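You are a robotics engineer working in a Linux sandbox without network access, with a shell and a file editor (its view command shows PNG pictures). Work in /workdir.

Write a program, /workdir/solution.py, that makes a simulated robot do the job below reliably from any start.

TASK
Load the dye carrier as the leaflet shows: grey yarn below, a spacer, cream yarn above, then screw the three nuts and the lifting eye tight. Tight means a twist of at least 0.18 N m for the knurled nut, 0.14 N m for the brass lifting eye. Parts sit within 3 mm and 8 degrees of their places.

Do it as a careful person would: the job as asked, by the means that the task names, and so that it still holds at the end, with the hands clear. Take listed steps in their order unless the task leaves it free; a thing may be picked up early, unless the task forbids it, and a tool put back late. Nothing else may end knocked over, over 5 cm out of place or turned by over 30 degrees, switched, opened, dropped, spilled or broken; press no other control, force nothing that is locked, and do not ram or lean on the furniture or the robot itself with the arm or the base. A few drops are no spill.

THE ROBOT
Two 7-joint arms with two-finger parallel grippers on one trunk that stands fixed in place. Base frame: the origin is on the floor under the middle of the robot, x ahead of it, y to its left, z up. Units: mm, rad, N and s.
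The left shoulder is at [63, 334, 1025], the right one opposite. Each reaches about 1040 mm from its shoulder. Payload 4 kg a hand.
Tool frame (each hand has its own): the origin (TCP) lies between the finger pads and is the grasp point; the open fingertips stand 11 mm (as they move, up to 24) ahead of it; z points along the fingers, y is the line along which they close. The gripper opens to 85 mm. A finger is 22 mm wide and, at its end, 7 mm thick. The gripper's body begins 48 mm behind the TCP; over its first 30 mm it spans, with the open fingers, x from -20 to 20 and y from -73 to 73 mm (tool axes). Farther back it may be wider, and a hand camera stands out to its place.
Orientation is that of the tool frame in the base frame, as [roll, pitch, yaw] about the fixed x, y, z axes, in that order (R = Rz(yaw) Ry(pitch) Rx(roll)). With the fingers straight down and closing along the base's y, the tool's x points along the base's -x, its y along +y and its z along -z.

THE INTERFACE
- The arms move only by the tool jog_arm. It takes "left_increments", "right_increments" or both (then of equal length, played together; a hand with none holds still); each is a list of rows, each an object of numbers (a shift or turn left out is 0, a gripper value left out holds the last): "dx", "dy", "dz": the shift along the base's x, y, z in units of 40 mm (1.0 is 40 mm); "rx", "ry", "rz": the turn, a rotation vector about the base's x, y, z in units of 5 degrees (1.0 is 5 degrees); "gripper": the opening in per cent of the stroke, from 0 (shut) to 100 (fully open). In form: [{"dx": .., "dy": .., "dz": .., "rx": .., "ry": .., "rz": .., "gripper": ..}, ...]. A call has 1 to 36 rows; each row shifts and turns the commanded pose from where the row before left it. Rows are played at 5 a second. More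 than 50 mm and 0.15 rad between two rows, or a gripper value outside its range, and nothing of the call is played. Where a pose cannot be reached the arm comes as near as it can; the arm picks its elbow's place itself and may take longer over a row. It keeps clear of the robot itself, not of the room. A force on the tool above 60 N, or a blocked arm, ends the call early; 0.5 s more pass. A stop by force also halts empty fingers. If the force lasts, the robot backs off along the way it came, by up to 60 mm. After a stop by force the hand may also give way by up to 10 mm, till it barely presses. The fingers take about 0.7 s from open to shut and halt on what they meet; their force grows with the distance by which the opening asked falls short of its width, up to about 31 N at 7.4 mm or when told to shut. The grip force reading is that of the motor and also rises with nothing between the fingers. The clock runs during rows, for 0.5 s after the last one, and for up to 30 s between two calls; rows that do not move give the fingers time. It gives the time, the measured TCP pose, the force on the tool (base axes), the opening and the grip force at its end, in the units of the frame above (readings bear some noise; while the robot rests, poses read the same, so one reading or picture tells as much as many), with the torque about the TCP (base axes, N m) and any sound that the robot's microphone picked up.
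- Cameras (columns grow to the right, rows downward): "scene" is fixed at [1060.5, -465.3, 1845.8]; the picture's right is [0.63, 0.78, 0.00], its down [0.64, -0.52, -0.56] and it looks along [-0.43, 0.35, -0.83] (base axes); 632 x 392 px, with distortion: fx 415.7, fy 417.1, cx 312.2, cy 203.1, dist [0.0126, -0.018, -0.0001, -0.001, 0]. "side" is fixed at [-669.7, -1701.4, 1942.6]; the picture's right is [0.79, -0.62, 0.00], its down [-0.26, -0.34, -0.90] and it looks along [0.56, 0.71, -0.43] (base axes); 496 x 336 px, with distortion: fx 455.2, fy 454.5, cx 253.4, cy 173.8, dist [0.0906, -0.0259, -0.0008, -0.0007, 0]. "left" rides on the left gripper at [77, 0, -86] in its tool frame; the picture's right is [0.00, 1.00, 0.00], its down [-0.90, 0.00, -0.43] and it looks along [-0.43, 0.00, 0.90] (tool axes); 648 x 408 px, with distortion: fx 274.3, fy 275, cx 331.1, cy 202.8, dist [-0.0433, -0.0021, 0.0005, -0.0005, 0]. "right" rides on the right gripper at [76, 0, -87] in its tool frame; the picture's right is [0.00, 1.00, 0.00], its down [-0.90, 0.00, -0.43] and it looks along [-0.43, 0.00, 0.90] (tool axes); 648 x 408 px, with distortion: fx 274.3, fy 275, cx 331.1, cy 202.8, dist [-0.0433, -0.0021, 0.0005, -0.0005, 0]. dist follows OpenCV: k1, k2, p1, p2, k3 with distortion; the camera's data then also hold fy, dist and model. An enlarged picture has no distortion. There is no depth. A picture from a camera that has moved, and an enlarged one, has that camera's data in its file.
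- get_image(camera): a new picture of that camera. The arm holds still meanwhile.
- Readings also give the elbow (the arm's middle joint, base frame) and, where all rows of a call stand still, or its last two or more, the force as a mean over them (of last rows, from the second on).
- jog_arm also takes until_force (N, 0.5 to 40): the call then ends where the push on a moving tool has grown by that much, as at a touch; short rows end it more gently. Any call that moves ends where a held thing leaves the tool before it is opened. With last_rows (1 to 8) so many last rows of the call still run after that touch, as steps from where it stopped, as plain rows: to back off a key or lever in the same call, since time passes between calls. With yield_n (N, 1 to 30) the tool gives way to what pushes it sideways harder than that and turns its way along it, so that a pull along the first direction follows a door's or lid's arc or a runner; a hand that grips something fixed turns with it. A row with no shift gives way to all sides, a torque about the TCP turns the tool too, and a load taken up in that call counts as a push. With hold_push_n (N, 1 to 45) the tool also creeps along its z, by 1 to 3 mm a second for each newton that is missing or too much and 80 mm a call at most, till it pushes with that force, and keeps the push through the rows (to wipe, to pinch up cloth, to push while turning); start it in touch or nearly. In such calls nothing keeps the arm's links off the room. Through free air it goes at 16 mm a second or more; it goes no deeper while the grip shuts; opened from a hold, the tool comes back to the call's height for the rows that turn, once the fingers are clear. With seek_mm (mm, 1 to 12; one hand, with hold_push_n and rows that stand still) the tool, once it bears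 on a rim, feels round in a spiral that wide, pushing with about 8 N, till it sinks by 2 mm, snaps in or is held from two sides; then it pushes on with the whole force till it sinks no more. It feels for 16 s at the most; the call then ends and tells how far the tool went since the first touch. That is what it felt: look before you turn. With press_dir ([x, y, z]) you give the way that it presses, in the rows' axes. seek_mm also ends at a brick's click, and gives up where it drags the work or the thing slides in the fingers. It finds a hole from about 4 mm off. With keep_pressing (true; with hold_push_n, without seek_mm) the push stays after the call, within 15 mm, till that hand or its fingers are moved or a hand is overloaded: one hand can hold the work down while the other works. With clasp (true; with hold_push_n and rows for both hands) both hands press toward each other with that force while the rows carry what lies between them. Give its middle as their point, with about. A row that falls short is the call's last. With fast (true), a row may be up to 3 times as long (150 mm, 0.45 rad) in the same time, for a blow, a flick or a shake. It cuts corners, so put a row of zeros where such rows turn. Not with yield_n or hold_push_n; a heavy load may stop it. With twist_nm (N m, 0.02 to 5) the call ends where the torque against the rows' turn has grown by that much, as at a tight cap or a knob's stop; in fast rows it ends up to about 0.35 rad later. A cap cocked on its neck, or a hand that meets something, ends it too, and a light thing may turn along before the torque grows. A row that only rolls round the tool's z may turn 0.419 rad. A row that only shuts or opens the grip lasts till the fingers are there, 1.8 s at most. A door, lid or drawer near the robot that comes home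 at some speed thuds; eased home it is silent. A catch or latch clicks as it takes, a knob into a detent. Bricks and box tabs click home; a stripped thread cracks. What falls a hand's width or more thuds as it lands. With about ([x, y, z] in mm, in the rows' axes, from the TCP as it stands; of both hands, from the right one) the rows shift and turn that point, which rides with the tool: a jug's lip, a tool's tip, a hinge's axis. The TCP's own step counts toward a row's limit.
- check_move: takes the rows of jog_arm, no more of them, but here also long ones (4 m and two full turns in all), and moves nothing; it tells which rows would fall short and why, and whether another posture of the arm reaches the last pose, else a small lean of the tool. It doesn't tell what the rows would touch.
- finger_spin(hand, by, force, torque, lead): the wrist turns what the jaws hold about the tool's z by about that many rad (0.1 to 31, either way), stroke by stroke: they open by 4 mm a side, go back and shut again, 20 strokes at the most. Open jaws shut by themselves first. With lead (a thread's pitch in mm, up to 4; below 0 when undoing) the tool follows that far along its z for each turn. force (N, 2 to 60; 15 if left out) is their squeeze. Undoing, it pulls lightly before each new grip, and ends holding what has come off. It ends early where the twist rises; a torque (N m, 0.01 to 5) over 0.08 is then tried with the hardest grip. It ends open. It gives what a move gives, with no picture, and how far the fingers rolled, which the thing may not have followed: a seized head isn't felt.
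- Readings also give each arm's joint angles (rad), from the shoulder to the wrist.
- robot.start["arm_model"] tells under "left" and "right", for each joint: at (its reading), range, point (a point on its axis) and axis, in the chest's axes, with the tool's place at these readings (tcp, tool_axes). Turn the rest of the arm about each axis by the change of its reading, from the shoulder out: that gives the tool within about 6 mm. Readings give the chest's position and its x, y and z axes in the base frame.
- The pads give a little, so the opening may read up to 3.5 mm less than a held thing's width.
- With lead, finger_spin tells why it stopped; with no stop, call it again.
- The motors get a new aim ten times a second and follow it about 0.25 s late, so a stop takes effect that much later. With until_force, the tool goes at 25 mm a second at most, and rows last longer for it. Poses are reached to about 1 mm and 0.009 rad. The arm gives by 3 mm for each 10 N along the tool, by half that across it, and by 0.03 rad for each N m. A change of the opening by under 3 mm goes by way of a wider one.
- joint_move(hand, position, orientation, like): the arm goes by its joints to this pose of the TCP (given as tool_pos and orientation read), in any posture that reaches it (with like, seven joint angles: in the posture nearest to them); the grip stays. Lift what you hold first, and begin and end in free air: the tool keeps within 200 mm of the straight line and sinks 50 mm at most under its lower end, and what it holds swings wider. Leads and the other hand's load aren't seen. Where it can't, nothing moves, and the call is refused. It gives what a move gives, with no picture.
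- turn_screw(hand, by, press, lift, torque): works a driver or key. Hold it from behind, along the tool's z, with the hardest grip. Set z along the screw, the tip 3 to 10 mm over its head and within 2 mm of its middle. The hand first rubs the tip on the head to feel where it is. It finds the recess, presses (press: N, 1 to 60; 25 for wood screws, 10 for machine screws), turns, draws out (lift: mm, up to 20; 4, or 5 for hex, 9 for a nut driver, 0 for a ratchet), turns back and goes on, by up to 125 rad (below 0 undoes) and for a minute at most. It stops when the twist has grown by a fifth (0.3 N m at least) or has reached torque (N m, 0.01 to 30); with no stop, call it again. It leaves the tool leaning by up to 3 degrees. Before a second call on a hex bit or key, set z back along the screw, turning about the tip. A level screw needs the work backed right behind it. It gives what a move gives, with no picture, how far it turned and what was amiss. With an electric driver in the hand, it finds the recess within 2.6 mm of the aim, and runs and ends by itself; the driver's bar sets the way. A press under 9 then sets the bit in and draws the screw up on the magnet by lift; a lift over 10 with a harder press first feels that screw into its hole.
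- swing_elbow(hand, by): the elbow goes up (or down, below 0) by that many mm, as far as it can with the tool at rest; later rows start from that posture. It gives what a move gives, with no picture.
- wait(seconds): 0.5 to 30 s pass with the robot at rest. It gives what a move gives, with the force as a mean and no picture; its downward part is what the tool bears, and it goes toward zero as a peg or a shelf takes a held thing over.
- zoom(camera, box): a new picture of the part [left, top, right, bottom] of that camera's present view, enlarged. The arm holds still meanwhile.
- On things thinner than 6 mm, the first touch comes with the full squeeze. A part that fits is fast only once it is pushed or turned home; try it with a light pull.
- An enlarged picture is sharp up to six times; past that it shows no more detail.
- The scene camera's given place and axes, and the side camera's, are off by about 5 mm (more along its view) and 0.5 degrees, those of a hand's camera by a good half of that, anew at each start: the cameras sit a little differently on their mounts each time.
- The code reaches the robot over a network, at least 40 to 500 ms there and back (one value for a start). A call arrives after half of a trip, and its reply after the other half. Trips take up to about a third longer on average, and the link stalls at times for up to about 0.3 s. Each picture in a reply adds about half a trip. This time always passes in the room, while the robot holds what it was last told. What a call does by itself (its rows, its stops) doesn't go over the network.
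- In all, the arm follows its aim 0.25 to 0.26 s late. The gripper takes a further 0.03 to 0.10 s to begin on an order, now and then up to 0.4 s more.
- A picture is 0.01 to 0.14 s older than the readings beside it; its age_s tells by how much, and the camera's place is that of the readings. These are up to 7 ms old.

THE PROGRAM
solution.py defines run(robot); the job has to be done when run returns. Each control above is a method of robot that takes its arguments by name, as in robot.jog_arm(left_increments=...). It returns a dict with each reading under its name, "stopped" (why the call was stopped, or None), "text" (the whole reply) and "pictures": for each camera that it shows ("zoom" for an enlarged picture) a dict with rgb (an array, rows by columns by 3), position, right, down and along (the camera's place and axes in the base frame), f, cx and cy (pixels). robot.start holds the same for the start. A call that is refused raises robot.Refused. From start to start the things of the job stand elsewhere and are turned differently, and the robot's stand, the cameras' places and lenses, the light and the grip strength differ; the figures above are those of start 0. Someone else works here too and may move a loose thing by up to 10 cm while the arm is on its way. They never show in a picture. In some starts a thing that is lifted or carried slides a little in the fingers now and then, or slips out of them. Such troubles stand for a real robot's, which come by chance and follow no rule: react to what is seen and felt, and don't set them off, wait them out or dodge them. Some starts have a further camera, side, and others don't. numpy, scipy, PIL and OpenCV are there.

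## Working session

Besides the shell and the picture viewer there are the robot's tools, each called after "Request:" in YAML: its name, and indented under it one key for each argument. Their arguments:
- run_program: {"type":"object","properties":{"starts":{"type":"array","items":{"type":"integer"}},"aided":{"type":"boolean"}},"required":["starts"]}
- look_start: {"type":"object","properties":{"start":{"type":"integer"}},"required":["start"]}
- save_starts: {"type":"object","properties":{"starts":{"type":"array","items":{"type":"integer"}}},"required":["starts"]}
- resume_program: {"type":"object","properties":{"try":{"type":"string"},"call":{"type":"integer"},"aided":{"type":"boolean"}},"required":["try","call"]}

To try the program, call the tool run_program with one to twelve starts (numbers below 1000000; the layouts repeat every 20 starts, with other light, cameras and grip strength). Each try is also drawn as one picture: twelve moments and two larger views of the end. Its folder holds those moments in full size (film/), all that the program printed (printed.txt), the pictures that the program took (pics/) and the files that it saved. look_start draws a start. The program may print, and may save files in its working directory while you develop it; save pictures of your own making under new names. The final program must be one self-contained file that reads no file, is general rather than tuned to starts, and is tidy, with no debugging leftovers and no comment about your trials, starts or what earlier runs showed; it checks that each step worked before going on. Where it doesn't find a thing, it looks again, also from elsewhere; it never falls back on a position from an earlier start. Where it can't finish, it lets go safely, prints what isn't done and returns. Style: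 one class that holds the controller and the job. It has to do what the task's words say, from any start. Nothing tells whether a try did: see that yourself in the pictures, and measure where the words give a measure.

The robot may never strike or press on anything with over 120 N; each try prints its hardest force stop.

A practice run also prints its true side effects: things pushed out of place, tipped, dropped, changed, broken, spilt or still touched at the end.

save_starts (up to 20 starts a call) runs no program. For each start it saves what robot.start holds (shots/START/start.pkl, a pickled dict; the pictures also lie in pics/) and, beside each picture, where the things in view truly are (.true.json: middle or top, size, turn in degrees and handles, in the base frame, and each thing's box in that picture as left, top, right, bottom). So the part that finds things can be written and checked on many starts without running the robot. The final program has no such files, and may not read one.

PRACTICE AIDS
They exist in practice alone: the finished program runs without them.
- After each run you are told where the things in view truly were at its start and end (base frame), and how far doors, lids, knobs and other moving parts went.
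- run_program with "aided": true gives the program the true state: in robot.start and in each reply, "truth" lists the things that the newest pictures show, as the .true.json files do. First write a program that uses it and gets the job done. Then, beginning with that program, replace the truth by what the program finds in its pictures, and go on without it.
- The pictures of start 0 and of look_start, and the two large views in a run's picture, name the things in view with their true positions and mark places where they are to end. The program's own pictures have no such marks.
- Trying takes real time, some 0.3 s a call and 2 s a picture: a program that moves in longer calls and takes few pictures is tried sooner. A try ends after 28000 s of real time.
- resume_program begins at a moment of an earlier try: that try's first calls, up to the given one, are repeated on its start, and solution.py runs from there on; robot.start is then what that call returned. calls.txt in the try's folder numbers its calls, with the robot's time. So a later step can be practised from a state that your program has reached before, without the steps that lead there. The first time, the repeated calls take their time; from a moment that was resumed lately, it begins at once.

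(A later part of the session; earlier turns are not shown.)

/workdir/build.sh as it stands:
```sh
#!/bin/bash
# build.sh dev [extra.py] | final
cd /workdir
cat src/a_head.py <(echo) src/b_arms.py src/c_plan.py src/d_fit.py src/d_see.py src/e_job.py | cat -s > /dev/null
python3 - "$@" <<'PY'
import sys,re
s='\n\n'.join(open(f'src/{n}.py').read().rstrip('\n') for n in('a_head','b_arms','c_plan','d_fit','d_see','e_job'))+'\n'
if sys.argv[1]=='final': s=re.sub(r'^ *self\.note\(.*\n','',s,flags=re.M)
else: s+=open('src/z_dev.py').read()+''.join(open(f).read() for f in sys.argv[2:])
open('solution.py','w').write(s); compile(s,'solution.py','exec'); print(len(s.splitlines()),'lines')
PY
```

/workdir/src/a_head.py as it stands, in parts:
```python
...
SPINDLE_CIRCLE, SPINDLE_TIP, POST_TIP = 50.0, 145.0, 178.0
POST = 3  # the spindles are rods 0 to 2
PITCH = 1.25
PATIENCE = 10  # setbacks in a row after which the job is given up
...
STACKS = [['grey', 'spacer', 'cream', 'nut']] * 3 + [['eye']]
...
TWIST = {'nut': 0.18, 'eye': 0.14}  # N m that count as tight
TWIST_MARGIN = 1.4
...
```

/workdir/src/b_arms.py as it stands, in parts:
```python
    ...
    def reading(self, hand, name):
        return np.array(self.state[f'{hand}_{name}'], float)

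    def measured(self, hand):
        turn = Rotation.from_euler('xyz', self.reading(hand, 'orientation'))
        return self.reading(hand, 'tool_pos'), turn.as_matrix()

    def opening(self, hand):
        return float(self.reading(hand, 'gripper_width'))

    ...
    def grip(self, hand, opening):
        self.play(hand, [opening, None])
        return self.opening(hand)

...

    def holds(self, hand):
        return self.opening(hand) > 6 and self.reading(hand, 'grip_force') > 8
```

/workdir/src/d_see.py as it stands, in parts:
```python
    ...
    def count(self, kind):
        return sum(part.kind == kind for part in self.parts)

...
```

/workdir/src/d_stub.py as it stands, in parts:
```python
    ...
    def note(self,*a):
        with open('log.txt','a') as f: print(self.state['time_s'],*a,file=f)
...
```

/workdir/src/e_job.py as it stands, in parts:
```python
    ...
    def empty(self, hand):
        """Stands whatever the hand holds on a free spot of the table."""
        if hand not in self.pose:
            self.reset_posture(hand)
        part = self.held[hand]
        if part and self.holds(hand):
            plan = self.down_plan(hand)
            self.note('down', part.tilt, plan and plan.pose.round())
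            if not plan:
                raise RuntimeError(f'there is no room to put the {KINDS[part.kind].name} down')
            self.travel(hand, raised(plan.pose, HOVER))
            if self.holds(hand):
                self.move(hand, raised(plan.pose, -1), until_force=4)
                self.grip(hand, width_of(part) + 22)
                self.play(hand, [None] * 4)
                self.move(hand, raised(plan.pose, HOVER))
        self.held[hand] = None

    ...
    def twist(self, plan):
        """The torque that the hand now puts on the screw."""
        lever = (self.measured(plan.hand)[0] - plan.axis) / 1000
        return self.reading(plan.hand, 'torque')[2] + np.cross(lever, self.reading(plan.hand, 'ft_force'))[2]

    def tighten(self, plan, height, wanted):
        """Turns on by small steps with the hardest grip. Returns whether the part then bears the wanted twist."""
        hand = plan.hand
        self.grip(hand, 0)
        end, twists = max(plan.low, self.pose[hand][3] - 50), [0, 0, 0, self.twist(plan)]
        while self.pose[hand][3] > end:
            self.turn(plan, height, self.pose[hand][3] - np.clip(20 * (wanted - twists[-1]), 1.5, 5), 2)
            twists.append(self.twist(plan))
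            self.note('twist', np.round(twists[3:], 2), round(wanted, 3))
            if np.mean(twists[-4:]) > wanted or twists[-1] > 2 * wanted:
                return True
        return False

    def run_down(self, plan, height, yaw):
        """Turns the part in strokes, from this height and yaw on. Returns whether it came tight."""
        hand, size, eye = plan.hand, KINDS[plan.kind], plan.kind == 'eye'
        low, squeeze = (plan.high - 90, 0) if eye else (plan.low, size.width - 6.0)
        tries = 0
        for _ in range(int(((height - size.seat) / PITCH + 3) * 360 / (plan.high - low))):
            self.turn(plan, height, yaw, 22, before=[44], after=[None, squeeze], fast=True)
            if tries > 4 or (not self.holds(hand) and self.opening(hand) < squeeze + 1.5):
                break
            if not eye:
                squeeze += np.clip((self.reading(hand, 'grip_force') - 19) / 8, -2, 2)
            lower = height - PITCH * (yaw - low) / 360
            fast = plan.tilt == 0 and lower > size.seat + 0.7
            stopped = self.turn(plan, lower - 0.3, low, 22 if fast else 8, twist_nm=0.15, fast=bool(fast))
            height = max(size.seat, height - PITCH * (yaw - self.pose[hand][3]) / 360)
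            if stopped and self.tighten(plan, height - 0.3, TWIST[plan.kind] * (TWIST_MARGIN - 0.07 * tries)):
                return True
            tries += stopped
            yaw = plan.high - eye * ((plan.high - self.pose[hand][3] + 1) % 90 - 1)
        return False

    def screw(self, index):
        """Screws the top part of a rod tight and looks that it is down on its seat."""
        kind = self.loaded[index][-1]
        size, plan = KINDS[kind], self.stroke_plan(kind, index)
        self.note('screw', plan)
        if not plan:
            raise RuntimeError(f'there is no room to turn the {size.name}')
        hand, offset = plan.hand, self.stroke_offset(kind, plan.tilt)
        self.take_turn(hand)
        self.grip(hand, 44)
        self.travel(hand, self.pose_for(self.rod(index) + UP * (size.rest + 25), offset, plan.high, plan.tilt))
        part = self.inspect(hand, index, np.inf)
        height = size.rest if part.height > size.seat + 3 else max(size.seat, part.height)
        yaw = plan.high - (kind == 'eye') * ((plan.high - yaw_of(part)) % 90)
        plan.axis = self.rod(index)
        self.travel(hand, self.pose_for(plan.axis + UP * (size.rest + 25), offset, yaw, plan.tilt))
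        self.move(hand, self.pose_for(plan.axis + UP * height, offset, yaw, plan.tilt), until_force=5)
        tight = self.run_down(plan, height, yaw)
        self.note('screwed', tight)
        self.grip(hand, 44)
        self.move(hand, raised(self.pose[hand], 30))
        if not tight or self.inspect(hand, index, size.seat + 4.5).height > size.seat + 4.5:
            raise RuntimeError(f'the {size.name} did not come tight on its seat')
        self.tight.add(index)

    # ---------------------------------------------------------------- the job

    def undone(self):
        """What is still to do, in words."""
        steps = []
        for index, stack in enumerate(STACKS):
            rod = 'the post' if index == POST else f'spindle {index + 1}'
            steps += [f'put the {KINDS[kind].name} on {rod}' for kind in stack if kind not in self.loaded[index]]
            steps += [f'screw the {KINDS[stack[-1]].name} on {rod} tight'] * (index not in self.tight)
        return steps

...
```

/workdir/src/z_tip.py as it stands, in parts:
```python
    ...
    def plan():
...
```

```bash
cd /workdir; cat src/d_fit.py src/d_see.py
```

```text
    # ---------------------------------------------------------------- pictures

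    def view_of(self, hand, picture):
        """A picture as brightness, warmth and greenness, with its camera and where the fingers cover it."""
        red, green, blue = np.moveaxis(np.log(picture['rgb'].astype(np.float32) + 6), 2, 0)
        view = Record(hand=hand, image=np.dstack([(red + green + blue) / 3, red - blue, green - (red + blue) / 2]),
                      place=np.array(picture['position'], float), f=picture['f'], middle=[picture['cx'], picture['cy']],
                      frame=np.array([picture[name] for name in ('right', 'down', 'along')], float).T,
                      bend=picture.get('dist', [0, 0])[:2], free=np.ones(red.shape, np.uint8))
        (place, frame), half, tip = self.measured(hand), self.opening(hand) / 2, fingertip(self.opening(hand))
        pad = grid((-12, 12), (half - 1, half + 10), (tip + 2, tip - 38))
        outer = grid((-13, 13), (half + 2, half + 34), (tip - 40, tip - 60))
        inner = np.vstack([grid((-20, 20), (half + 2, half + 16), (tip - 28,)), grid((-20, 20), (4, 50), (-62,))])
        for corners, side in itertools.product((pad, outer, inner, grid((-20, 20), (0, 40), (-46, -62))), (1, -1)):
            pixels = self.project(view, place + corners * [1, side, 1] @ frame.T)
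            cv2.fillConvexPoly(view.free, cv2.convexHull(pixels.astype(np.int32)), 0)
        return view

    def lens_of(self, hand):
        """A hand's whole view, in its tool frame."""
        (place, frame), view = self.measured(hand), self.view_of(hand, self.state['pictures'][hand])
        view.place, view.frame = (view.place - place) @ frame, frame.T @ view.frame
        return view

    def look(self, hand, point=None, radius=0):
        """A new view from a hand's camera, enlarged round the point if one is given."""
        if point is None:
            return self.view_of(hand, self.robot.get_image(camera=hand)['pictures'][hand])
        (place, frame), whole = self.measured(hand), copy(self.lens[hand])
        whole.place, whole.frame = place + frame @ whole.place, frame @ whole.frame
        corners = self.project(whole, point + radius * grid((-1, 1), (-1, 1)) @ whole.frame.T)
        size = np.array(whole.free.shape[::-1])
        low = np.clip(corners.min(0), 0, size - 40)
        box = [int(side) for side in (*low, *np.clip(corners.max(0), low + 40, size))]
        return self.view_of(hand, self.robot.zoom(camera=hand, box=box)['pictures']['zoom'])

    def camera(self, view):
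        """The camera's place and axes, corrected for the way it sits on its mount."""
        mount = self.mount[view.hand]
        return view.place + view.frame @ mount[:3], view.frame @ rotation(mount[3:])

    def project(self, view, points):
        place, frame = self.camera(view)
        local = (points - place) @ frame
        flat = local[..., :2] / np.maximum(local[..., 2:], 1)
        if view.bend[0]:
            square = np.minimum((flat ** 2).sum(-1, keepdims=True), 3)
            flat *= 1 + view.bend[0] * square + view.bend[1] * square ** 2
        return (flat * view.f + view.middle).astype(np.float32)

    def sample(self, view, image, points):
        """The image's values at a two-dimensional array of points."""
        return cv2.remap(image, self.project(view, points), None, cv2.INTER_LINEAR, borderMode=cv2.BORDER_REPLICATE)

    def in_view(self, view, points):
        return cv2.remap(view.free, self.project(view, points), None, cv2.INTER_NEAREST) > 0

    def contour(self, view, body, others=()):
        """What the view should show of a body's outline: points, normals and the colours inside them."""
        camera = self.camera(view)[0]
        lines = [outline(item, camera) for item in body]
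        points, normals = (np.vstack(part) for part in zip(*lines))
        colours = np.repeat([colour_of(item) for item in body], [len(line[0]) for line in lines], axis=0)
        seen = self.in_view(view, points[None])[0]
        for item in [*body, *others]:
            seen &= ~hidden(points, camera, item)
        return points[seen], normals[seen], colours[seen]

    def edges(self, view, points, normals, colours, band):
        """How strong an edge with the wanted colour on its inner side runs through each point."""
        scale = view.f / np.linalg.norm(points[0].mean(0) - view.place)
        band = max(band, 1.3 / scale, 0.8)
        image = cv2.GaussianBlur(view.image, (0, 0), 0.5 * band * scale)
        deep, inner, outer = (self.sample(view, image, points + k * band * normals) for k in (-1.7, -1, 1))
        inside = likeness(deep - self.wood[view.hand], colours[:, 0], colours[:, 1])
        return inside * np.linalg.norm((outer - inner) * CONTRAST, axis=-1)

    def search(self, views, bodies, shifts, band, others=()):
        """Of these bodies, each tried at all the shifts, the one that matches the views best."""
        best = -1, None
        for body in bodies:
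            total, count = np.zeros(len(shifts)), 5
            for view in views:
                points, normals, colours = self.contour(view, body, others)
                if len(points):
                    total += saturated(self.edges(view, points + shifts[:, None], normals, colours, band)).sum(1)
                    count += len(points)
            if total.max() / count > best[0]:
                best = total.max() / count, moved(body, shifts[total.argmax()])
        return best[1]

    def fit(self, views, body, freedom, reaches, others=()):
        """Draws a body onto the edges near it. Returns it with the share of its outline that was found.

        Each row of freedom is a likely change: shift and turn of the body, then of the camera's mount.
        """
        freedom = np.pad(freedom, ((0, 0), (0, 12 - freedom.shape[1])))
        total, share = np.zeros(len(freedom)), 0.0
        for reach in reaches:
            steps, matches = np.linspace(-reach, reach, 15), []
            for view in views:
                points, normals, colours = self.contour(view, body, others)
                if len(points) < 8:
                    continue
                strength = self.edges(view, points + steps[:, None, None] * normals, normals, colours, reach / 4)
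                peak = 1 + (strength * np.exp(-(steps[:, None] / reach) ** 2))[1:-1].argmax(0)
                before, top, after = (strength[peak + k, np.arange(len(peak))] for k in (-1, 0, 1))
                offset = np.clip((after - before) / np.maximum(4 * top - 2 * before - 2 * after, 1e-6), -1, 1)
                camera, frame = self.camera(view)
                slopes = np.c_[normals, np.radians(np.cross(points - body[0].foot, normals)),
                               -normals @ frame, -np.radians(np.cross(points - camera, normals)) @ frame]
                matches.append(np.c_[steps[peak] + offset * reach / 7, saturated(top), slopes @ freedom.T])
            if not matches:
                return body, 0.0
            matches = np.vstack(matches)
            gaps, trust, slopes = matches[:, 0], matches[:, 1], matches[:, 2:]
            weights = trust
            for _ in range(4):
                change = np.linalg.solve(slopes.T * weights @ slopes + np.eye(len(total)), slopes.T * weights @ gaps - total)
                weights = trust / (1 + ((gaps - slopes @ change) * 3 / reach) ** 2)
            total, step, share = total + change, change @ freedom, weights.sum() / (len(weights) + 5)
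            body = moved(body, step[:3], step[3:6])
            self.mount[views[0].hand] += step[6:]
        return body, share

    # ---------------------------------------------------------------- finding things

    def carrier_body(self):
        """The carrier with all that is on its spindles."""
        body = [thing('plate', self.rod(POST), self.carrier[2]), thing('post', self.rod(POST))]
        for index in range(POST):
            body.append(thing('spindle', self.rod(index)))
            body += [thing(kind, self.rod(index) + UP * KINDS[kind].seat) for kind in self.loaded[index]]
        return body

    def surface(self, point):
        """The point of the table, or of the carrier's plate, that lies under this one."""
        return np.r_[point[:2], self.table + PLATE_TOP * (apart(point, self.carrier) < PLATE_RADIUS)]

    def best_views(self, views, point):
        """Those of the views that show a point best."""
        views = sorted(views, key=lambda view: np.linalg.norm(view.place - point))
        return [view for view in views if self.in_view(view, point[None, None] + 20 * UP).all()][:4] or views[:1]

    def blobs(self, views, kind, radius, height, count):
        """The places on the table that look most like a spot of this colour and size."""
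        xs, ys = np.arange(250, 1000, 4.0), np.arange(-800, 700, 4.0)
        points = grid(xs, ys, [self.table + height]).reshape(len(xs), len(ys), 3)
        total, seen = 0, 0.3
        for view in views:
            inside = self.in_view(view, points)
            total += inside * likeness(self.sample(view, view.image, points) - self.wood[view.hand], *COLOURS[kind])
            seen += inside
        share = (total / seen).astype(np.float32)
        score = cv2.GaussianBlur(share, (0, 0), radius / 7) - cv2.GaussianBlur(share, (0, 0), radius / 3)
        peaks = np.argwhere((score == cv2.dilate(score, np.ones((9, 9)))) & (score > 0.06))
        return [points[i, j] - UP * height for i, j in sorted(peaks, key=lambda peak: -score[tuple(peak)])[:count]]

    def locate(self, views, kind, point, leans, grain, reach):
        """The best match for a part near the point, in any of these leans; its share tells how good that is."""
        others = self.carrier_body() if apart(point, self.carrier) < 220 else ()
        steps, parts = np.arange(-reach, reach + 1, grain), []
        for lean in leans:
            turns = bool(lean % 180 or kind == 'eye')
            yaws = np.arange(0, 360 if lean % 90 else 180, 15.0) if turns else [0.0]
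            bodies = [[resting(kind, self.surface(point), yaw, lean)] for yaw in yaws]
            body = self.search(views, bodies, grid(steps, steps), 0.8 * grain, others)
            reaches = np.array([2, 1.3, 1, 1]) * (grain if len(views) > 1 else 1.3)
            (part,), part.share = self.fit(views, body, np.diag([5, 5, 0, 0, 0, 10 * turns]), reaches, others)
            parts.append(part)
            if part.share > 0.5:
                break
        return max(parts, key=lambda part: part.share - handicap(part))

    def find_carrier(self, views, places, yaws, reach, others=()):
        """Looks for the carrier round these places and takes over what it finds. Returns whether it did."""
        known, steps = self.carrier, np.arange(-reach, reach + 1, 4.0)
        for place in places:
            near, bodies = self.best_views(views, place), []
            plate = self.search(near, [[thing('plate', place)]], grid(steps, steps), 4, others)[0]
            for yaw in yaws:
                self.carrier = np.r_[plate.foot[:2], yaw]
                bodies.append(self.carrier_body())
            body = self.search(near, bodies, np.zeros((1, 3)), 3, others)
            body, share = self.fit(near, body, np.diag([5, 5, 0, 0, 0, 5]), (8, 5, 3), others)
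            self.note('find_carrier', share, body[0].foot, yaw_of(body[0]))
            if share > 0.19:
                self.carrier = np.r_[body[0].foot[:2], yaw_of(body[0])]
                return True
        self.carrier = known
        return False

    def find_easel(self, views):
        steps, freedom = np.arange(-240, 241, 15.0), np.diag([20, 20, 0, 0, 0, 5])
        bodies = [[thing('easel', place, yaw)] for place in self.blobs(views, 'easel', 150, 60, 2) for yaw in range(-21, 22, 6)]
        if bodies:
            body = self.search(views, bodies, grid(steps / 2, steps), 12)
            body, _ = self.fit(views, body, freedom, (28, 18, 10, 6))
            body = self.search(views, [body], np.arange(-150, 151, 3.0)[:, None] * body[0].frame[:, 1], 4)
            (easel,), share = self.fit(views, body, freedom, (10, 6, 6))
            self.note('easel', share, easel.foot, yaw_of(easel))
            if share > 0.2:
                self.easel = self.easel_spheres(easel)

    def open_rods(self, kind):
        """The rods that still lack a part of this kind."""
        return [index for index, stack in enumerate(STACKS) if kind in stack and kind not in self.loaded[index]]

    def off_rods(self, point):
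        return all(apart(point, self.rod(index)) > 16 for index in range(len(STACKS)))

    def count(self, kind):
        return sum(part.kind == kind for part in self.parts)

    def find_parts(self, views):
        """Lists the loose parts. Where more things look like a part than there are, it keeps the likeliest."""
        self.parts = []
        for kind in filter(self.open_rods, KINDS):
            size, wanted, found = KINDS[kind], len(self.open_rods(kind)), []
            places = [place for place in self.blobs(views, kind, size.radius, 0.55 * size.height, 14) if self.off_rods(place)]
            for leans, (rank, place) in itertools.product(([0], FALLEN[kind]), enumerate(places)):
                sure = [part for part in found + self.parts if part.share > 0.42]
                if leans[0] and sum(part.kind == kind for part in sure) >= wanted:
                    break
                if all(apart(place, middle_of(part)) > 25 for part in sure):
                    part = self.locate(self.best_views(views, place), kind, place, leans, 3, 12)
                    if part.share > (0.2 if lying(part) else 0.24) and self.off_rods(middle_of(part)):
                        part.share -= sum(doubt for other, spot, doubt in self.doubts if other == kind and apart(place, spot) < 20)
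                        part.share -= handicap(part) + 0.01 * rank + 0.12 * (apart(place, self.carrier) > 500)
                        found.append(part)
            self.note('found', kind, [(*middle_of(p)[:2].round().tolist(), round(float(p.frame[2, 2]), 1), round(float(p.share), 2)) for p in found])
            for part in sorted(found, key=lambda part: -part.share):
                if self.count(kind) < wanted and all(apart(middle_of(part), middle_of(other)) > 25 for other in self.parts):
                    self.parts.append(part)
            if not self.spots and self.count(kind) == wanted:
                others = [place for place in places if all(apart(place, part.foot) > 40 for part in self.parts)]
                self.doubts += [(kind, place, 0.12) for place in others]

    def survey(self, shift):
        """Looks down on the whole table with both hands, finds the carrier and returns the views."""
        views = []
        for hand, ys in ('left', (300, 30)), ('right', (-400, -100)):
            self.take_turn(hand)
            self.go_to_rest(hand)
            self.grip(hand, 85)
            for x, y, tilt in (440, ys[0], 24), (600, ys[0], 28), (600, ys[1], 28), (440, ys[1], 24):
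                self.travel(hand, np.array([x + shift[0], y + shift[1], self.table + 340, 0, tilt, 0]))
                views.append(self.look(hand))
            if hand not in self.wood:
                colours = np.vstack([view.image[:220:4, ::4].reshape(-1, 3) for view in views[-4:]])
                self.wood[hand] = np.median(colours[np.abs(colours[:, 1] - np.percentile(colours[:, 1], 70)) < 0.12], axis=0)
        if self.carrier is None:
            found = self.find_carrier(views, self.blobs(views, 'plate', PLATE_RADIUS, PLATE_TOP, 5), np.arange(-60, 60, 8.0), 24)
        else:
            found = self.find_carrier(views, [self.rod(POST)], self.carrier[2] + np.arange(-40, 41, 8.0), 108)
        if not len(self.easel):
            self.find_easel(views)
        if not found:
            raise RuntimeError('the carrier was not found')
        return views

    def look_round(self):
        """Surveys the table, from other places each time, and lists the loose parts."""
        views = self.survey(self.random.uniform((-60, -70), (10, 70)) * bool(self.wood))
        if not self.spots:
            self.calibrate()
        self.find_parts(views)
        if not self.spots:
            self.spots = [self.surface(middle_of(part)) for part in self.parts]

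    def calibrate(self):
        """Learns the table's height and how the cameras sit on the hands, by looking at the carrier from all sides."""
        point, views = self.rod(POST) + UP * 90, {'right': [], 'left': []}
        for hand, (tilt, roll, distance) in itertools.product(views, ((25, -100, 150), (15, 0, 130), (48, 0, 150), (25, 100, 150))):
            self.take_turn(hand)
            pose = self.viewpoint(hand, point, distance, tilt, roll)
            if pose is not None:
                self.travel(hand, pose)
                views[hand].append(self.look(hand, point, 110))
        for unsure in 20, 0:
            heights, freedom = [self.table], np.diag([20, 20, unsure, 0, 0, 10, 3, 3, 3, 0.4, 0.4, 0.4])
            for hand in views:
                self.mount[hand] = np.zeros(6)
                body, share = self.fit(views[hand], self.carrier_body(), freedom, (12, 8, 5, 3, 2, 1.5, 1.5))
                self.note('calibrate', hand, len(views[hand]), share, body[0].foot, yaw_of(body[0]), self.mount[hand])
                if share < 0.3:
                    self.carrier = None
                    raise RuntimeError('the carrier was not seen clearly')
                self.carrier = np.r_[body[0].foot[:2], yaw_of(body[0])]
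                heights.append(body[0].foot[2])
            self.table = np.median(heights)

    def sight(self, hand, part):
        """Looks at a loose part from close by and corrects its place."""
        middle = middle_of(part)
        seen = self.locate([self.look(hand, middle + 5 * UP, 55)], part.kind, middle, [0, *FALLEN[part.kind]], 2, 14)
        self.note('sight', part.kind, seen.share, middle_of(seen), middle_of(seen) - middle, seen.frame[2, 2], yaw_of(seen))
        if seen.share < KINDS[part.kind].match:
            self.doubts.append((part.kind, middle, 0.25))
            raise RuntimeError(f'the {KINDS[part.kind].name} is not where it was seen')
        part.foot, part.frame = seen.foot, seen.frame

    def check_carrier(self, hand, others):
        """Corrects the carrier's place from where the hand now is. Returns whether it was seen."""
        for attempt in range(2):
            views = [self.look(hand, self.rod(POST) + UP * 60, 115)]
            body, share = self.fit(views, self.carrier_body(), np.diag([4, 4, 0, 0, 0, 4]), (6, 4, 2.5, 1.5, 1.2), others)
            self.note('carrier', share, body[0].foot[:2], yaw_of(body[0]))
            if share > 0.21:
                self.carrier = np.r_[body[0].foot[:2], self.carrier[2] + wrap(yaw_of(body[0]) - self.carrier[2])]
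                return True
            yaws = self.carrier[2] + np.arange(-40, 41, 8.0)
            if attempt or not self.find_carrier([self.look(hand)], [self.rod(POST)], yaws, 108, others):
                return False

    def in_hand(self, hand):
        """The held part as it is believed to be."""
        (place, frame), part, pose = self.measured(hand), self.held[hand], self.pose[hand]
        return thing(part.kind, place + frame @ part.offset, pose[3], part.tilt - pose[4], 90)

    def check_hold(self, hand):
        """Looks whether the held part has sunk or turned in the fingers, and corrects for that."""
        part, item, (place, frame) = self.held[hand], self.in_hand(hand), self.measured(hand)
        size, ahead, across = KINDS[part.kind], heading(self.pose[hand][3]), heading(self.pose[hand][3] + 90)
        views = [self.look(hand, item.foot + UP * 0.7 * size.height, size.radius + 16)]
        swing = np.r_[np.cross(UP * (size.grip + 6), across) * np.radians(2), 2 * across]
        freedom = np.array([[0, 0, 2, 0, 0, 0], [*0.15 * ahead, 0, 0, 0], [*0.5 * across, 0, 0, 0], swing])
        body = self.search(views, [[item]], grid([0], [0], np.arange(-13, 1.0)), 1.2)
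        (seen,), share = self.fit(views, body, freedom, (4, 3, 2, 1.5, 1))
        sunk, lean = item.foot[2] - seen.foot[2], np.degrees(np.arcsin(seen.frame[:, 2] @ ahead))
        self.note('hold', share, sunk, lean, (seen.foot - item.foot) @ ahead)
        if share > 0.2 and abs(lean) > 3:
            part.offset, part.tilt = (seen.foot - place) @ frame * [1, 0, 1], self.pose[hand][4] + lean
        elif share > 0.2 and sunk > 3:
            part.offset = part.offset - sunk * UP @ frame

    def seen_on(self, hand, index):
        """Looks for the top part of a rod. Returns it, with the height of its foot over the table, or None."""
        kind = self.loaded[index][-1]
        size = KINDS[kind]
        self.check_carrier(hand, [thing(kind, self.rod(index) + UP * size.rest)])
        seat = self.rod(index) + UP * size.seat
        others = [item for item in self.carrier_body() if item.kind != kind or np.linalg.norm(item.foot - seat) > 1]
        views = [self.look(hand, seat + UP * 0.8 * size.height, 50)]
        bodies = [[thing(kind, seat, yaw)] for yaw in (np.arange(0, 180, 10.0) if kind == 'eye' else [0.0])]
        body = self.search(views, bodies, grid([0], [0], np.arange(-1, self.tip(index)[2] - seat[2], 1.5)), 1.2, others)
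        (part,), share = self.fit(views, body, np.diag([0.5, 0.5, 1, 0, 0, 5 * (kind == 'eye')]), (3, 2, 1.5, 1.2), others)
        part.height = part.foot[2] - self.table
        self.note('seen_on', kind, index, share, part.foot - seat, yaw_of(part))
        return part if share > (0.14 if kind == 'grey' else 0.24) else None

    def inspect(self, hand, index, highest):
        """Like seen_on, but looks again from the side where the part is not seen, or higher than it should be."""
        part = self.seen_on(hand, index)
        for tilt in 45, 25:
            if part and part.height < highest:
                break
            pose = self.viewpoint(hand, self.tip(index), 90, tilt)
            if pose is not None:
                self.travel(hand, pose)
                part = self.seen_on(hand, index) or part
        if not part:
            raise RuntimeError(f'the {KINDS[self.loaded[index].pop()].name} is not on the carrier')
        return part
```

```bash
cd /workdir/runs/021_start74; ls; cat printed.txt | head -40; grep -n -E '^3(4|5|6|7)[0-9]\.' log.txt | cut -c1-220; grep -n -E ' 35[0-9]\.' calls.txt | head -30; head -3 calls.txt
```

```text
calls.txt
film
film.png
log.txt
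pics
pics.jsonl
printed.txt
solution.py
Setback: the spacer did not come up with the hand.
Setback: the spacer did not come up with the hand.
Setback: no spacer was found within reach.
Setback: no spacer was found within reach.
Setback: no spacer was found within reach.
Setback: no spacer was found within reach.
Setback: no spacer was found within reach.
Setback: no spacer was found within reach.
Setback: no spacer was found within reach.
Setback: no spacer was found within reach.
Setback: no spacer was found within reach.
Not done: put the spacer on spindle 1; put the cream yarn on spindle 1; put the nut on spindle 1; screw the nut on spindle 1 tight; put the cream yarn on spindle 2; put the nut on spindle 2; screw the nut on spindle 2 tight; put the cream yarn on spindle 3; put the nut on spindle 3; screw the nut on spindle 3 tight; put the lifting eye on the post; screw the lifting eye on the post tight.
time 735.6 cpu 85
69:348.4 sight spacer 0.66 [662.11  72.18 856.23] [-0.16 -0.05  0.  ] 1.0 0.0
70:355.7 picked 36.4 0.0
71:356.9 SETBACK the spacer did not come up with the hand
181:181 350.2 s jog_arm
182:182 351.2 s jog_arm
183:183 354.1 s jog_arm
184:184 355.7 s jog_arm
185:185 356.9 s jog_arm
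1 1.1 s jog_arm
2 8.7 s joint_move
3 9.9 s jog_arm
```

```bash
cd /workdir; cp solution.py /tmp/sol_021.py; sed -n 60,90p runs/021_start74/log.txt | cut -c1-220; cat > solution.py <<'E'
def run(robot):
    print(robot.start['text'])
    for k in range(3):
        r = robot.wait(seconds=0.5); print({k: v for k, v in r.items() if 'grip' in k or 'ft_force' in k})
    for h in 'left','right':
        if 6 < r[h+'_gripper_width'] < 45:
            r = robot.jog_arm(**{h+'_increments': [{'gripper': 0.0}, {'dx': 0.0}]}); print(r['text'])
E
```

```text
310.3 sight spacer 0.72 [731.23 104.94 856.23] [-0.84 -0.5   0.  ] 1.0 0.0
318.4 picked 36.9 0.0
323.4 hold 0.57 -0.21 0.24 -0.09
323.4 carrier 0.41 [610.06 -71.38] -0.07
327.4 lower spacer 134.9 133.0 [0. 0. 0.] [-0.88  0.04] [ 0.  -0.2  0.4] 36.9
330.6 lower spacer 75.8 76.0 [0. 0. 0.] [1.32 1.14] [ 0.2 -0.2  0.1] 36.9
333.2 carrier 0.45 [610.65 -71.75] -0.09
333.2 seen_on spacer 2 0.7 [ 0.05 -0.2   0.5 ] 0.0
333.2 move ('spacer', 'right', 0, array([660.,  71., 878.,  34.,  15.,   0.]))
348.4 sight spacer 0.66 [662.11  72.18 856.23] [-0.16 -0.05  0.  ] 1.0 0.0
355.7 picked 36.4 0.0
356.9 SETBACK the spacer did not come up with the hand
394.0 find_carrier 0.48 [610.45 -70.93 850.23] -0.05
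394.0 found spacer [(754.0, 509.0, 0.0, -0.04), (749.0, 552.0, 0.0, 0.04), (740.0, 665.0, 0.0, -0.01)]
394.0 found cream [(494.0, -319.0, 1.0, 0.54), (652.0, -218.0, 1.0, 0.51), (551.0, -512.0, 1.0, 0.49)]
394.0 found nut [(491.0, 100.0, 1.0, 0.47), (573.0, -299.0, 1.0, 0.5), (756.0, -164.0, 1.0, 0.52), (549.0, -686.0, 1.0, 0.1), (955.0, 424.0, 1.0, 0.12), (754.0, -428.0, 1.0, 0.04)]
394.0 found eye [(472.0, -8.0, 1.0, 0.41), (415.0, -790.0, 1.0, 0.24), (467.0, -15.0, 0.1, 0.2), (412.0, -793.0, 0.1, 0.09), (760.0, -673.0, 0.1, -0.09)]
394.0 move None
394.0 move None
394.0 SETBACK no spacer was found within reach
438.3 find_carrier 0.47 [610.67 -71.03 850.23] -0.18
438.3 found spacer [(717.0, 635.0, 0.0, 0.04)]
438.3 found cream [(652.0, -218.0, 1.0, 0.49), (551.0, -512.0, 1.0, 0.49), (494.0, -319.0, 1.0, 0.5), (1009.0, 536.0, 1.0, 0.08)]
438.3 found nut [(491.0, 99.0, 1.0, 0.49), (756.0, -164.0, 1.0, 0.52), (573.0, -298.0, 1.0, 0.49), (549.0, -685.0, 1.0, 0.09), (1000.0, 542.0, 1.0, 0.07)]
438.3 found eye [(472.0, -8.0, 1.0, 0.46), (421.0, -811.0, 1.0, 0.11)]
438.3 move None
438.3 move None
438.3 SETBACK no spacer was found within reach
478.1 find_carrier 0.47 [610.55 -70.74 850.23] -0.08
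478.1 found spacer [(754.0, 507.0, 0.0, -0.09)]
478.1 found cream [(494.0, -319.0, 1.0, 0.55), (652.0, -218.0, 1.0, 0.5), (550.0, -511.0, 1.0, 0.46)]
```

Request:
resume_program:
  try: "021_start74"
  call: 185
  aided: true

```text
start 74: the program ran to its end; ended at 362 s after 4 calls; force stops 0; side effects: dye spacer0 is still touched; picture: runs/022_start74/film.png
truly, at the start (base frame, mm): grey yarn package middle [552.0, -208.0, 874.0], turned 39.0 degrees; cream yarn package middle [650.0, -217.0, 874.0], turned 93.0 degrees; orange spacer middle [590.0, 91.0, 856.0], turned 2.0 degrees; grey yarn package middle [677.0, 196.0, 874.0], turned -97.0 degrees; cream yarn package middle [551.0, -512.0, 874.0], turned 51.0 degrees; orange spacer middle [543.0, 214.0, 856.0], turned -83.0 degrees; grey yarn package middle [658.0, 102.0, 874.0], turned -165.0 degrees; cream yarn package middle [493.0, -319.0, 874.0], turned -89.0 degrees; orange spacer middle [731.0, 106.0, 856.0], turned -97.0 degrees; knurled nut middle [490.0, 101.0, 859.0], turned -165.0 degrees; knurled nut middle [572.0, -298.0, 859.0], turned -162.0 degrees; knurled nut middle [755.0, -163.0, 859.0], turned -176.0 degrees; brass lifting eye middle [472.0, -8.0, 875.0], turned -124.0 degrees; dye carrier middle [610.0, -70.0, 939.0], turned -90.0 degrees
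truly, at the end (base frame, mm): grey yarn package middle [660.0, -70.0, 898.0], turned 44.0 degrees; cream yarn package middle [650.0, -217.0, 874.0], turned 93.0 degrees; orange spacer middle [664.0, 74.0, 922.0], turned -9.0 degrees; grey yarn package middle [585.0, -27.0, 898.0], turned -118.0 degrees; cream yarn package middle [551.0, -512.0, 874.0], turned 51.0 degrees; orange spacer middle [585.0, -27.0, 928.0], turned -103.0 degrees; grey yarn package middle [585.0, -113.0, 898.0], turned -125.0 degrees; cream yarn package middle [493.0, -319.0, 874.0], turned -89.0 degrees; orange spacer middle [585.0, -114.0, 928.0], turned -64.0 degrees; knurled nut middle [490.0, 101.0, 859.0], turned -165.0 degrees; knurled nut middle [572.0, -298.0, 859.0], turned -162.0 degrees; knurled nut middle [755.0, -163.0, 859.0], turned -176.0 degrees; brass lifting eye middle [472.0, -8.0, 875.0], turned -124.0 degrees; navy yarn ball middle [806.0, 76.0, 873.0], turned -173.0 degrees; dye carrier middle [610.0, -70.0, 939.0], turned -90.0 degrees; denim heather yarn cop middle [905.0, 35.0, 875.0], turned -70.0 degrees
truly, parts that move: yarn scale tare button slides from 0 (shut) to 2 (open) mm: -0 at the start, -0 to -0 on the way, -0 at the end
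time_s: 356.9
left_tool_pos: [339.9, 390.0, 1220.1]
left_orientation: [3.142, -0.175, 0.0]
left_ft_force: [0.0, -0.8, -0.3]
left_torque: [-0.02, -0.02, 0.03]
left_gripper_width: 48.1
left_grip_force: 0.1
left_joint angles: [-0.307, -0.162, -0.03, 1.461, -0.052, 1.677, 0.267]
left_elbow: [-8.6, 314.1, 1439.5]
right_tool_pos: [659.5, 71.4, 943.5]
right_orientation: [3.141, -0.259, 0.591]
right_ft_force: [0.1, -0.5, -0.7]
right_torque: [-0.03, 0.0, -0.01]
right_gripper_width: 37.0
right_grip_force: 0.3
right_joint angles: [0.436, 0.948, -0.457, 0.785, 0.412, 1.215, -0.173]
right_elbow: [372.1, -193.0, 1274.9]
right joints allow a turn about the tool's z of: [3.142, -3.491]
chest position: [-0.1, -0.1, 1024.7]
chest axes: [[1.0, 0.0, 0.0], [0.0, 1.0, 0.0], [0.0, 0.0, 1.0]]
{'left_ft_force': [0.1, -0.3, -0.3], 'left_gripper_width': 48.1, 'left_grip_force': 0.2, 'right_ft_force': [1.0, 0.4, -0.4], 'right_gripper_width': 37.0, 'right_grip_force': 35.1}
{'left_ft_force': [-0.2, -0.3, 0.6], 'left_gripper_width': 48.1, 'left_grip_force': 0.1, 'right_ft_force': [0.2, -0.8, -0.9], 'right_gripper_width': 37.0, 'right_grip_force': 34.5}
{'left_ft_force': [-0.2, 0.3, 0.2], 'left_gripper_width': 48.1, 'left_grip_force': 0.0, 'right_ft_force': [0.5, -0.3, 0.7], 'right_gripper_width': 37.0, 'right_grip_force': 34.8}
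time_s: 362.2
left_tool_pos: [339.9, 390.0, 1220.1]
left_orientation: [3.142, -0.175, 0.0]
left_ft_force: [0.5, 0.2, 0.6]
left_mean force: [-0.11, 0.11, 0.34]
left_torque: [-0.02, 0.03, 0.01]
left_gripper_width: 48.1
left_grip_force: 0.1
left_joint angles: [-0.307, -0.162, -0.03, 1.461, -0.052, 1.677, 0.267]
left_elbow: [-8.6, 314.1, 1439.5]
right_tool_pos: [659.6, 71.4, 944.2]
right_orientation: [3.141, -0.259, 0.591]
right_ft_force: [0.0, 0.0, -0.7]
right_mean force: [-0.36, -0.02, 0.0]
right_torque: [-0.02, -0.02, 0.0]
right_gripper_width: 37.0
right_grip_force: 35.0
right_joint angles: [0.436, 0.946, -0.457, 0.785, 0.412, 1.213, -0.175]
right_elbow: [367.3, -190.3, 1273.4]
right joints allow a turn about the tool's z of: [3.142, -3.491]
chest position: [-0.1, -0.1, 1024.7]
chest axes: [[1.0, 0.0, 0.0], [0.0, 1.0, 0.0], [0.0, 0.0, 1.0]]
```

```bash
cd /workdir; cp -r src src_bak6; python3 - <<'E'
import re
def sub(f,a,b,n=1):
    s=open(f).read(); assert s.count(a)==n,(f,a,s.count(a)); open(f,'w').write(s.replace(a,b))
sub('src/b_arms.py','''    def holds(self, hand):
        return self.opening(hand) > 6 and self.reading(hand, 'grip_force') > 8
''','''    def holds(self, hand):
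        """Whether fingers that were told to shut have something between them."""
        return self.opening(hand) > 6

    def squeezes(self, hand):
        return self.holds(hand) and self.reading(hand, 'grip_force') > 8
''')
sub('src/e_job.py','''        if self.holds(hand):
            place, frame = self.measured(hand)
            across''','''        if self.squeezes(hand):
            place, frame = self.measured(hand)
            across''')
sub('src/e_job.py','(not self.holds(hand) and self.opening(hand) < squeeze + 1.5)','(not self.squeezes(hand) and self.opening(hand) < squeeze + 1.5)')
E
grep -n "holds(" src/*.py; grep -h -B1 -A1 -E "did not come up|slipped out|left the tool" runs/0{1[5-9],20}*/log.txt | cut -c1-200 | head -90; grep -h twist runs/020*/log.txt | awk 'length>0' | tail -30 | cut -c1-200
```

```text
src/b_arms.py:111:            if not why or (self.held[hand] and not self.holds(hand)):
src/b_arms.py:119:    def holds(self, hand):
src/b_arms.py:124:        return self.holds(hand) and self.reading(hand, 'grip_force') > 8
src/d_stub.py:58:        if not T: self.note('HOLD not in truth'); return self.holds(hand)
src/d_stub.py:62:        return self.holds(hand)
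src/e_job.py:39:        if not (self.held[hand] and self.holds(hand)):
src/e_job.py:54:        if part and self.holds(hand):
src/e_job.py:60:            if self.holds(hand):
src/e_job.py:94:            if not self.holds(hand):
src/e_job.py:117:        if self.holds(hand) and self.foot_height(hand) > tip + 5:
src/e_job.py:120:            while self.holds(hand) and self.foot_height(hand) > goal + tolerance:
src/e_job.py:125:                if height <= goal + tolerance or not self.holds(hand) or (guided and not pattern):
src/z_exp.py:12:            if self.foot_height(hand) > plan.release + 2 and self.holds(hand):
src/z_exp.py:19:            if not self.holds(hand): break
162.0 picked 27.1 0.0
162.0 STOP jog_arm stopped in row 2 (right hand): the held thing left the tool; the commanded pose is now the measured one
164.4 TIPFAIL nut the nut did not come up with the hand
164.4 STOP jog_arm stopped in row 1 (right hand): the held thing left the tool; the commanded pose is now the measured one
165.3 STOP jog_arm out of reach, approached as far as the arm can: row 4 (row 4: joint 6 at its end (1 is at the shoulder); short by 18.0 mm and 0.0 rad)
--
210.6 picked 53.8 0.0
211.9 SETBACK the spacer did not come up with the hand
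244.8 find_carrier 0.48 [ 660.85 -168.62  850.  ] 0.4
--
258.1 picked 54.4 0.0
259.1 SETBACK the spacer did not come up with the hand
290.3 find_carrier 0.44 [ 561.31 -119.92  850.  ] 0.38
--
1276.6 picked 44.6 0.0
1278.0 SETBACK the nut did not come up with the hand
1311.5 find_carrier 0.46 [611.06 -18.89 850.  ] -1.16
--
246.4 picked 54.0 0.0
247.7 SETBACK the spacer did not come up with the hand
283.4 find_carrier 0.49 [ 610.23 -119.37  850.  ] 0.33
--
250.1 picked 54.3 0.0
251.2 SETBACK the spacer did not come up with the hand
282.1 find_carrier 0.46 [659.74  29.26 850.  ] -0.36
--
189.1 picked 53.9 0.0
190.1 SETBACK the spacer did not come up with the hand
217.4 find_carrier 0.45 [658.84 -19.66 850.  ] 0.06
--
265.9 picked 53.9 0.0
267.1 SETBACK the spacer did not come up with the hand
305.1 find_carrier 0.44 [ 559.65 -118.62  850.  ] 0.39
--
198.9 INJECT spacer
201.3 SETBACK the spacer slipped out of the fingers
228.4 find_carrier 0.41 [ 660.22 -170.41  850.  ] -0.02
--
111.0 INJECT grey
113.9 SETBACK the grey yarn slipped out of the fingers
145.0 find_carrier 0.49 [ 661.19 -169.79  850.  ] -0.24
--
169.9 INJECT grey
172.7 SETBACK the grey yarn slipped out of the fingers
206.0 find_carrier 0.49 [ 661.02 -169.85  850.  ] -0.15
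--
586.9 INJECT spacer
589.8 SETBACK the spacer slipped out of the fingers
623.6 find_carrier 0.46 [ 660.65 -169.55  850.  ] -0.19
--
104.2 INJECT grey
106.8 SETBACK the grey yarn slipped out of the fingers
139.7 find_carrier 0.49 [ 611.37 -118.89  849.99] -0.05
--
375.0 INJECT cream
377.7 SETBACK the cream yarn slipped out of the fingers
410.1 find_carrier 0.51 [ 610.72 -118.63  849.99] 0.19
--
528.3 INJECT nut
531.0 SETBACK the nut slipped out of the fingers
560.4 find_carrier 0.42 [ 610.91 -119.21  849.99] 0.3
--
708.5 picked 54.2 8.87
709.8 SETBACK the nut did not come up with the hand
741.4 find_carrier 0.42 [ 611.02 -119.07  849.99] 0.26
--
319.6 INJECT cream
322.2 SETBACK the cream yarn slipped out of the fingers
352.0 find_carrier 0.45 [560.39 -68.51 850.  ] -0.08
--
376.3 INJECT cream
378.9 SETBACK the cream yarn slipped out of the fingers
408.8 find_carrier 0.44 [560.29 -68.96 850.  ] -0.27
--
505.5 INJECT nut
507.9 SETBACK the nut slipped out of the fingers
535.5 find_carrier 0.38 [560.59 -68.92 850.  ] 0.35
--
160.0 INJECT grey
162.7 SETBACK the grey yarn slipped out of the fingers
193.5 find_carrier 0.47 [610.29 -20.37 850.  ] -0.2
--
101.3 INJECT grey
103.9 SETBACK the grey yarn slipped out of the fingers
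134.9 find_carrier 0.44 [612.   -20.52 850.  ] 0.05
--
224.7 INJECT grey
227.3 SETBACK the grey yarn slipped out of the fingers
259.4 find_carrier 0.43 [611.61 -20.55 850.  ] 0.11
--
617.0 twist [-0.05  0.19  0.21  0.25  0.31  0.3 ] 0.25
794.7 twist [-0.13  0.2 ] 0.25
795.4 twist [-0.13  0.2   0.24] 0.25
796.2 twist [-0.13  0.2   0.24  0.28] 0.25
796.9 twist [-0.13  0.2   0.24  0.28  0.26] 0.25
797.7 twist [-0.13  0.2   0.24  0.28  0.26  0.27] 0.25
962.1 twist [-0.16  0.27] 0.2
962.9 twist [-0.16  0.27  0.21] 0.2
963.6 twist [-0.16  0.27  0.21  0.28] 0.2
964.4 twist [-0.16  0.27  0.21  0.28  0.26] 0.2
554.3 twist [-0.03  0.19] 0.25
555.4 twist [-0.03  0.19  0.22] 0.25
556.4 twist [-0.03  0.19  0.22  0.23] 0.25
557.5 twist [-0.03  0.19  0.22  0.23  0.27] 0.25
558.5 twist [-0.03  0.19  0.22  0.23  0.27  0.3 ] 0.25
733.4 twist [-0.02  0.18] 0.25
734.5 twist [-0.02  0.18  0.26] 0.25
735.6 twist [-0.02  0.18  0.26  0.24] 0.25
736.7 twist [-0.02  0.18  0.26  0.24  0.24] 0.25
737.8 twist [-0.02  0.18  0.26  0.24  0.24  0.26] 0.25
738.8 twist [-0.02  0.18  0.26  0.24  0.24  0.26  0.33] 0.25
938.5 twist [-0.14  0.23] 0.25
939.5 twist [-0.14  0.23  0.19] 0.25
940.6 twist [-0.14  0.23  0.19  0.27] 0.25
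941.6 twist [-0.14  0.23  0.19  0.27  0.31] 0.25
942.9 twist [-0.14  0.23  0.19  0.27  0.31  0.34] 0.25
1128.1 twist [-0.21  0.24] 0.2
1129.2 twist [-0.21  0.24  0.27] 0.2
1130.2 twist [-0.21  0.24  0.27  0.22] 0.2
1131.3 twist [-0.21  0.24  0.27  0.22  0.25] 0.2
```

```bash
cd /workdir; python3 - <<'E'
def sub(f,a,b,n=1):
    s=open(f).read(); assert s.count(a)==n,(f,a,s.count(a)); open(f,'w').write(s.replace(a,b))
f='src/e_job.py'
sub(f,'"""Turns on by small steps with the hardest grip. Returns whether the part then bears the wanted twist."""','"""Turns on by small steps with the hardest grip. Returns the twist once it is over the wanted one, or None."""')
sub(f,'''            if np.mean(twists[-4:]) > wanted or twists[-1] > 2 * wanted:
                return True
        return False
''','''            twist = twists[-1] if twists[-1] > 2 * wanted else np.mean(twists[-4:])
            if twist > wanted:
                return twist
        return None
''')
sub(f,'"""Turns the part in strokes, from this height and yaw on. Returns whether it came tight."""','"""Turns the part in strokes, from this height and yaw on. Returns the twist at which it came tight, or None."""')
sub(f,'''            if stopped and self.tighten(plan, height - 0.3, TWIST[plan.kind] * (TWIST_MARGIN - 0.07 * tries)):
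                return True
''','''            twist = stopped and self.tighten(plan, height - 0.3, TWIST[plan.kind] * (TWIST_MARGIN - 0.07 * tries))
            if twist:
                return twist
''')
sub(f,'''% 90 - 1)
        return False
''','''% 90 - 1)
        return None
''')
sub(f,"tight = self.run_down(plan, height, yaw)","twist = self.run_down(plan, height, yaw)")
sub(f,"self.note('screwed', tight)","self.note('screwed', twist)")
sub(f,"if not tight or self.inspect","if not twist or self.inspect")
sub(f,'''        self.tight.add(index)
''','''        self.tight.add(index)
        print(f'The {size.name} on {RODS[index]} is tight at {twist:.2f} N m.')
''')
sub(f,'''        for index, stack in enumerate(STACKS):
            rod = 'the post' if index == POST else f'spindle {index + 1}'
''','''        for index, (rod, stack) in enumerate(zip(RODS, STACKS)):
''')
sub('src/a_head.py','''POST = 3  # the spindles are rods 0 to 2
''','''RODS = ['spindle 1', 'spindle 2', 'spindle 3', 'the post']
POST = RODS.index('the post')
''')
E
./build.sh final; python3 -m pyflakes solution.py 2>&1 | head; python3 -m pycodestyle --max-line-length=140 solution.py 2>&1 | head; awk 'length>130' solution.py | wc -l; grep -n "note" solution.py; python3 - <<'E'
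import ast
t=ast.parse(open('/workdir/solution.py').read())
src=open('/workdir/solution.py').read()
import re
for n in ast.walk(t):
    if isinstance(n,ast.FunctionDef):
        if len(re.findall(r'\b'+n.name+r'\b',src))<2: print('unused',n.name)
        st={x.id for x in ast.walk(n) if isinstance(x,ast.Name) and isinstance(x.ctx,ast.Store)}|{a.arg for a in n.args.args}
        ld={x.id for x in ast.walk(n) if isinstance(x,ast.Name) and isinstance(x.ctx,ast.Load)}
        if st-ld-{'_'}: print(n.name,st-ld-{'_'})
for n in t.body:
    if isinstance(n,ast.Assign):
        for x in ast.walk(n):
            if isinstance(x,ast.Name) and isinstance(x.ctx,ast.Store) and len(re.findall(r'\b'+x.id+r'\b',src))<2: print('unused',x.id)
E
```

```text
1384 lines
python3.13: No module named pyflakes
python3.13: No module named pycodestyle
3
unused __init__
```

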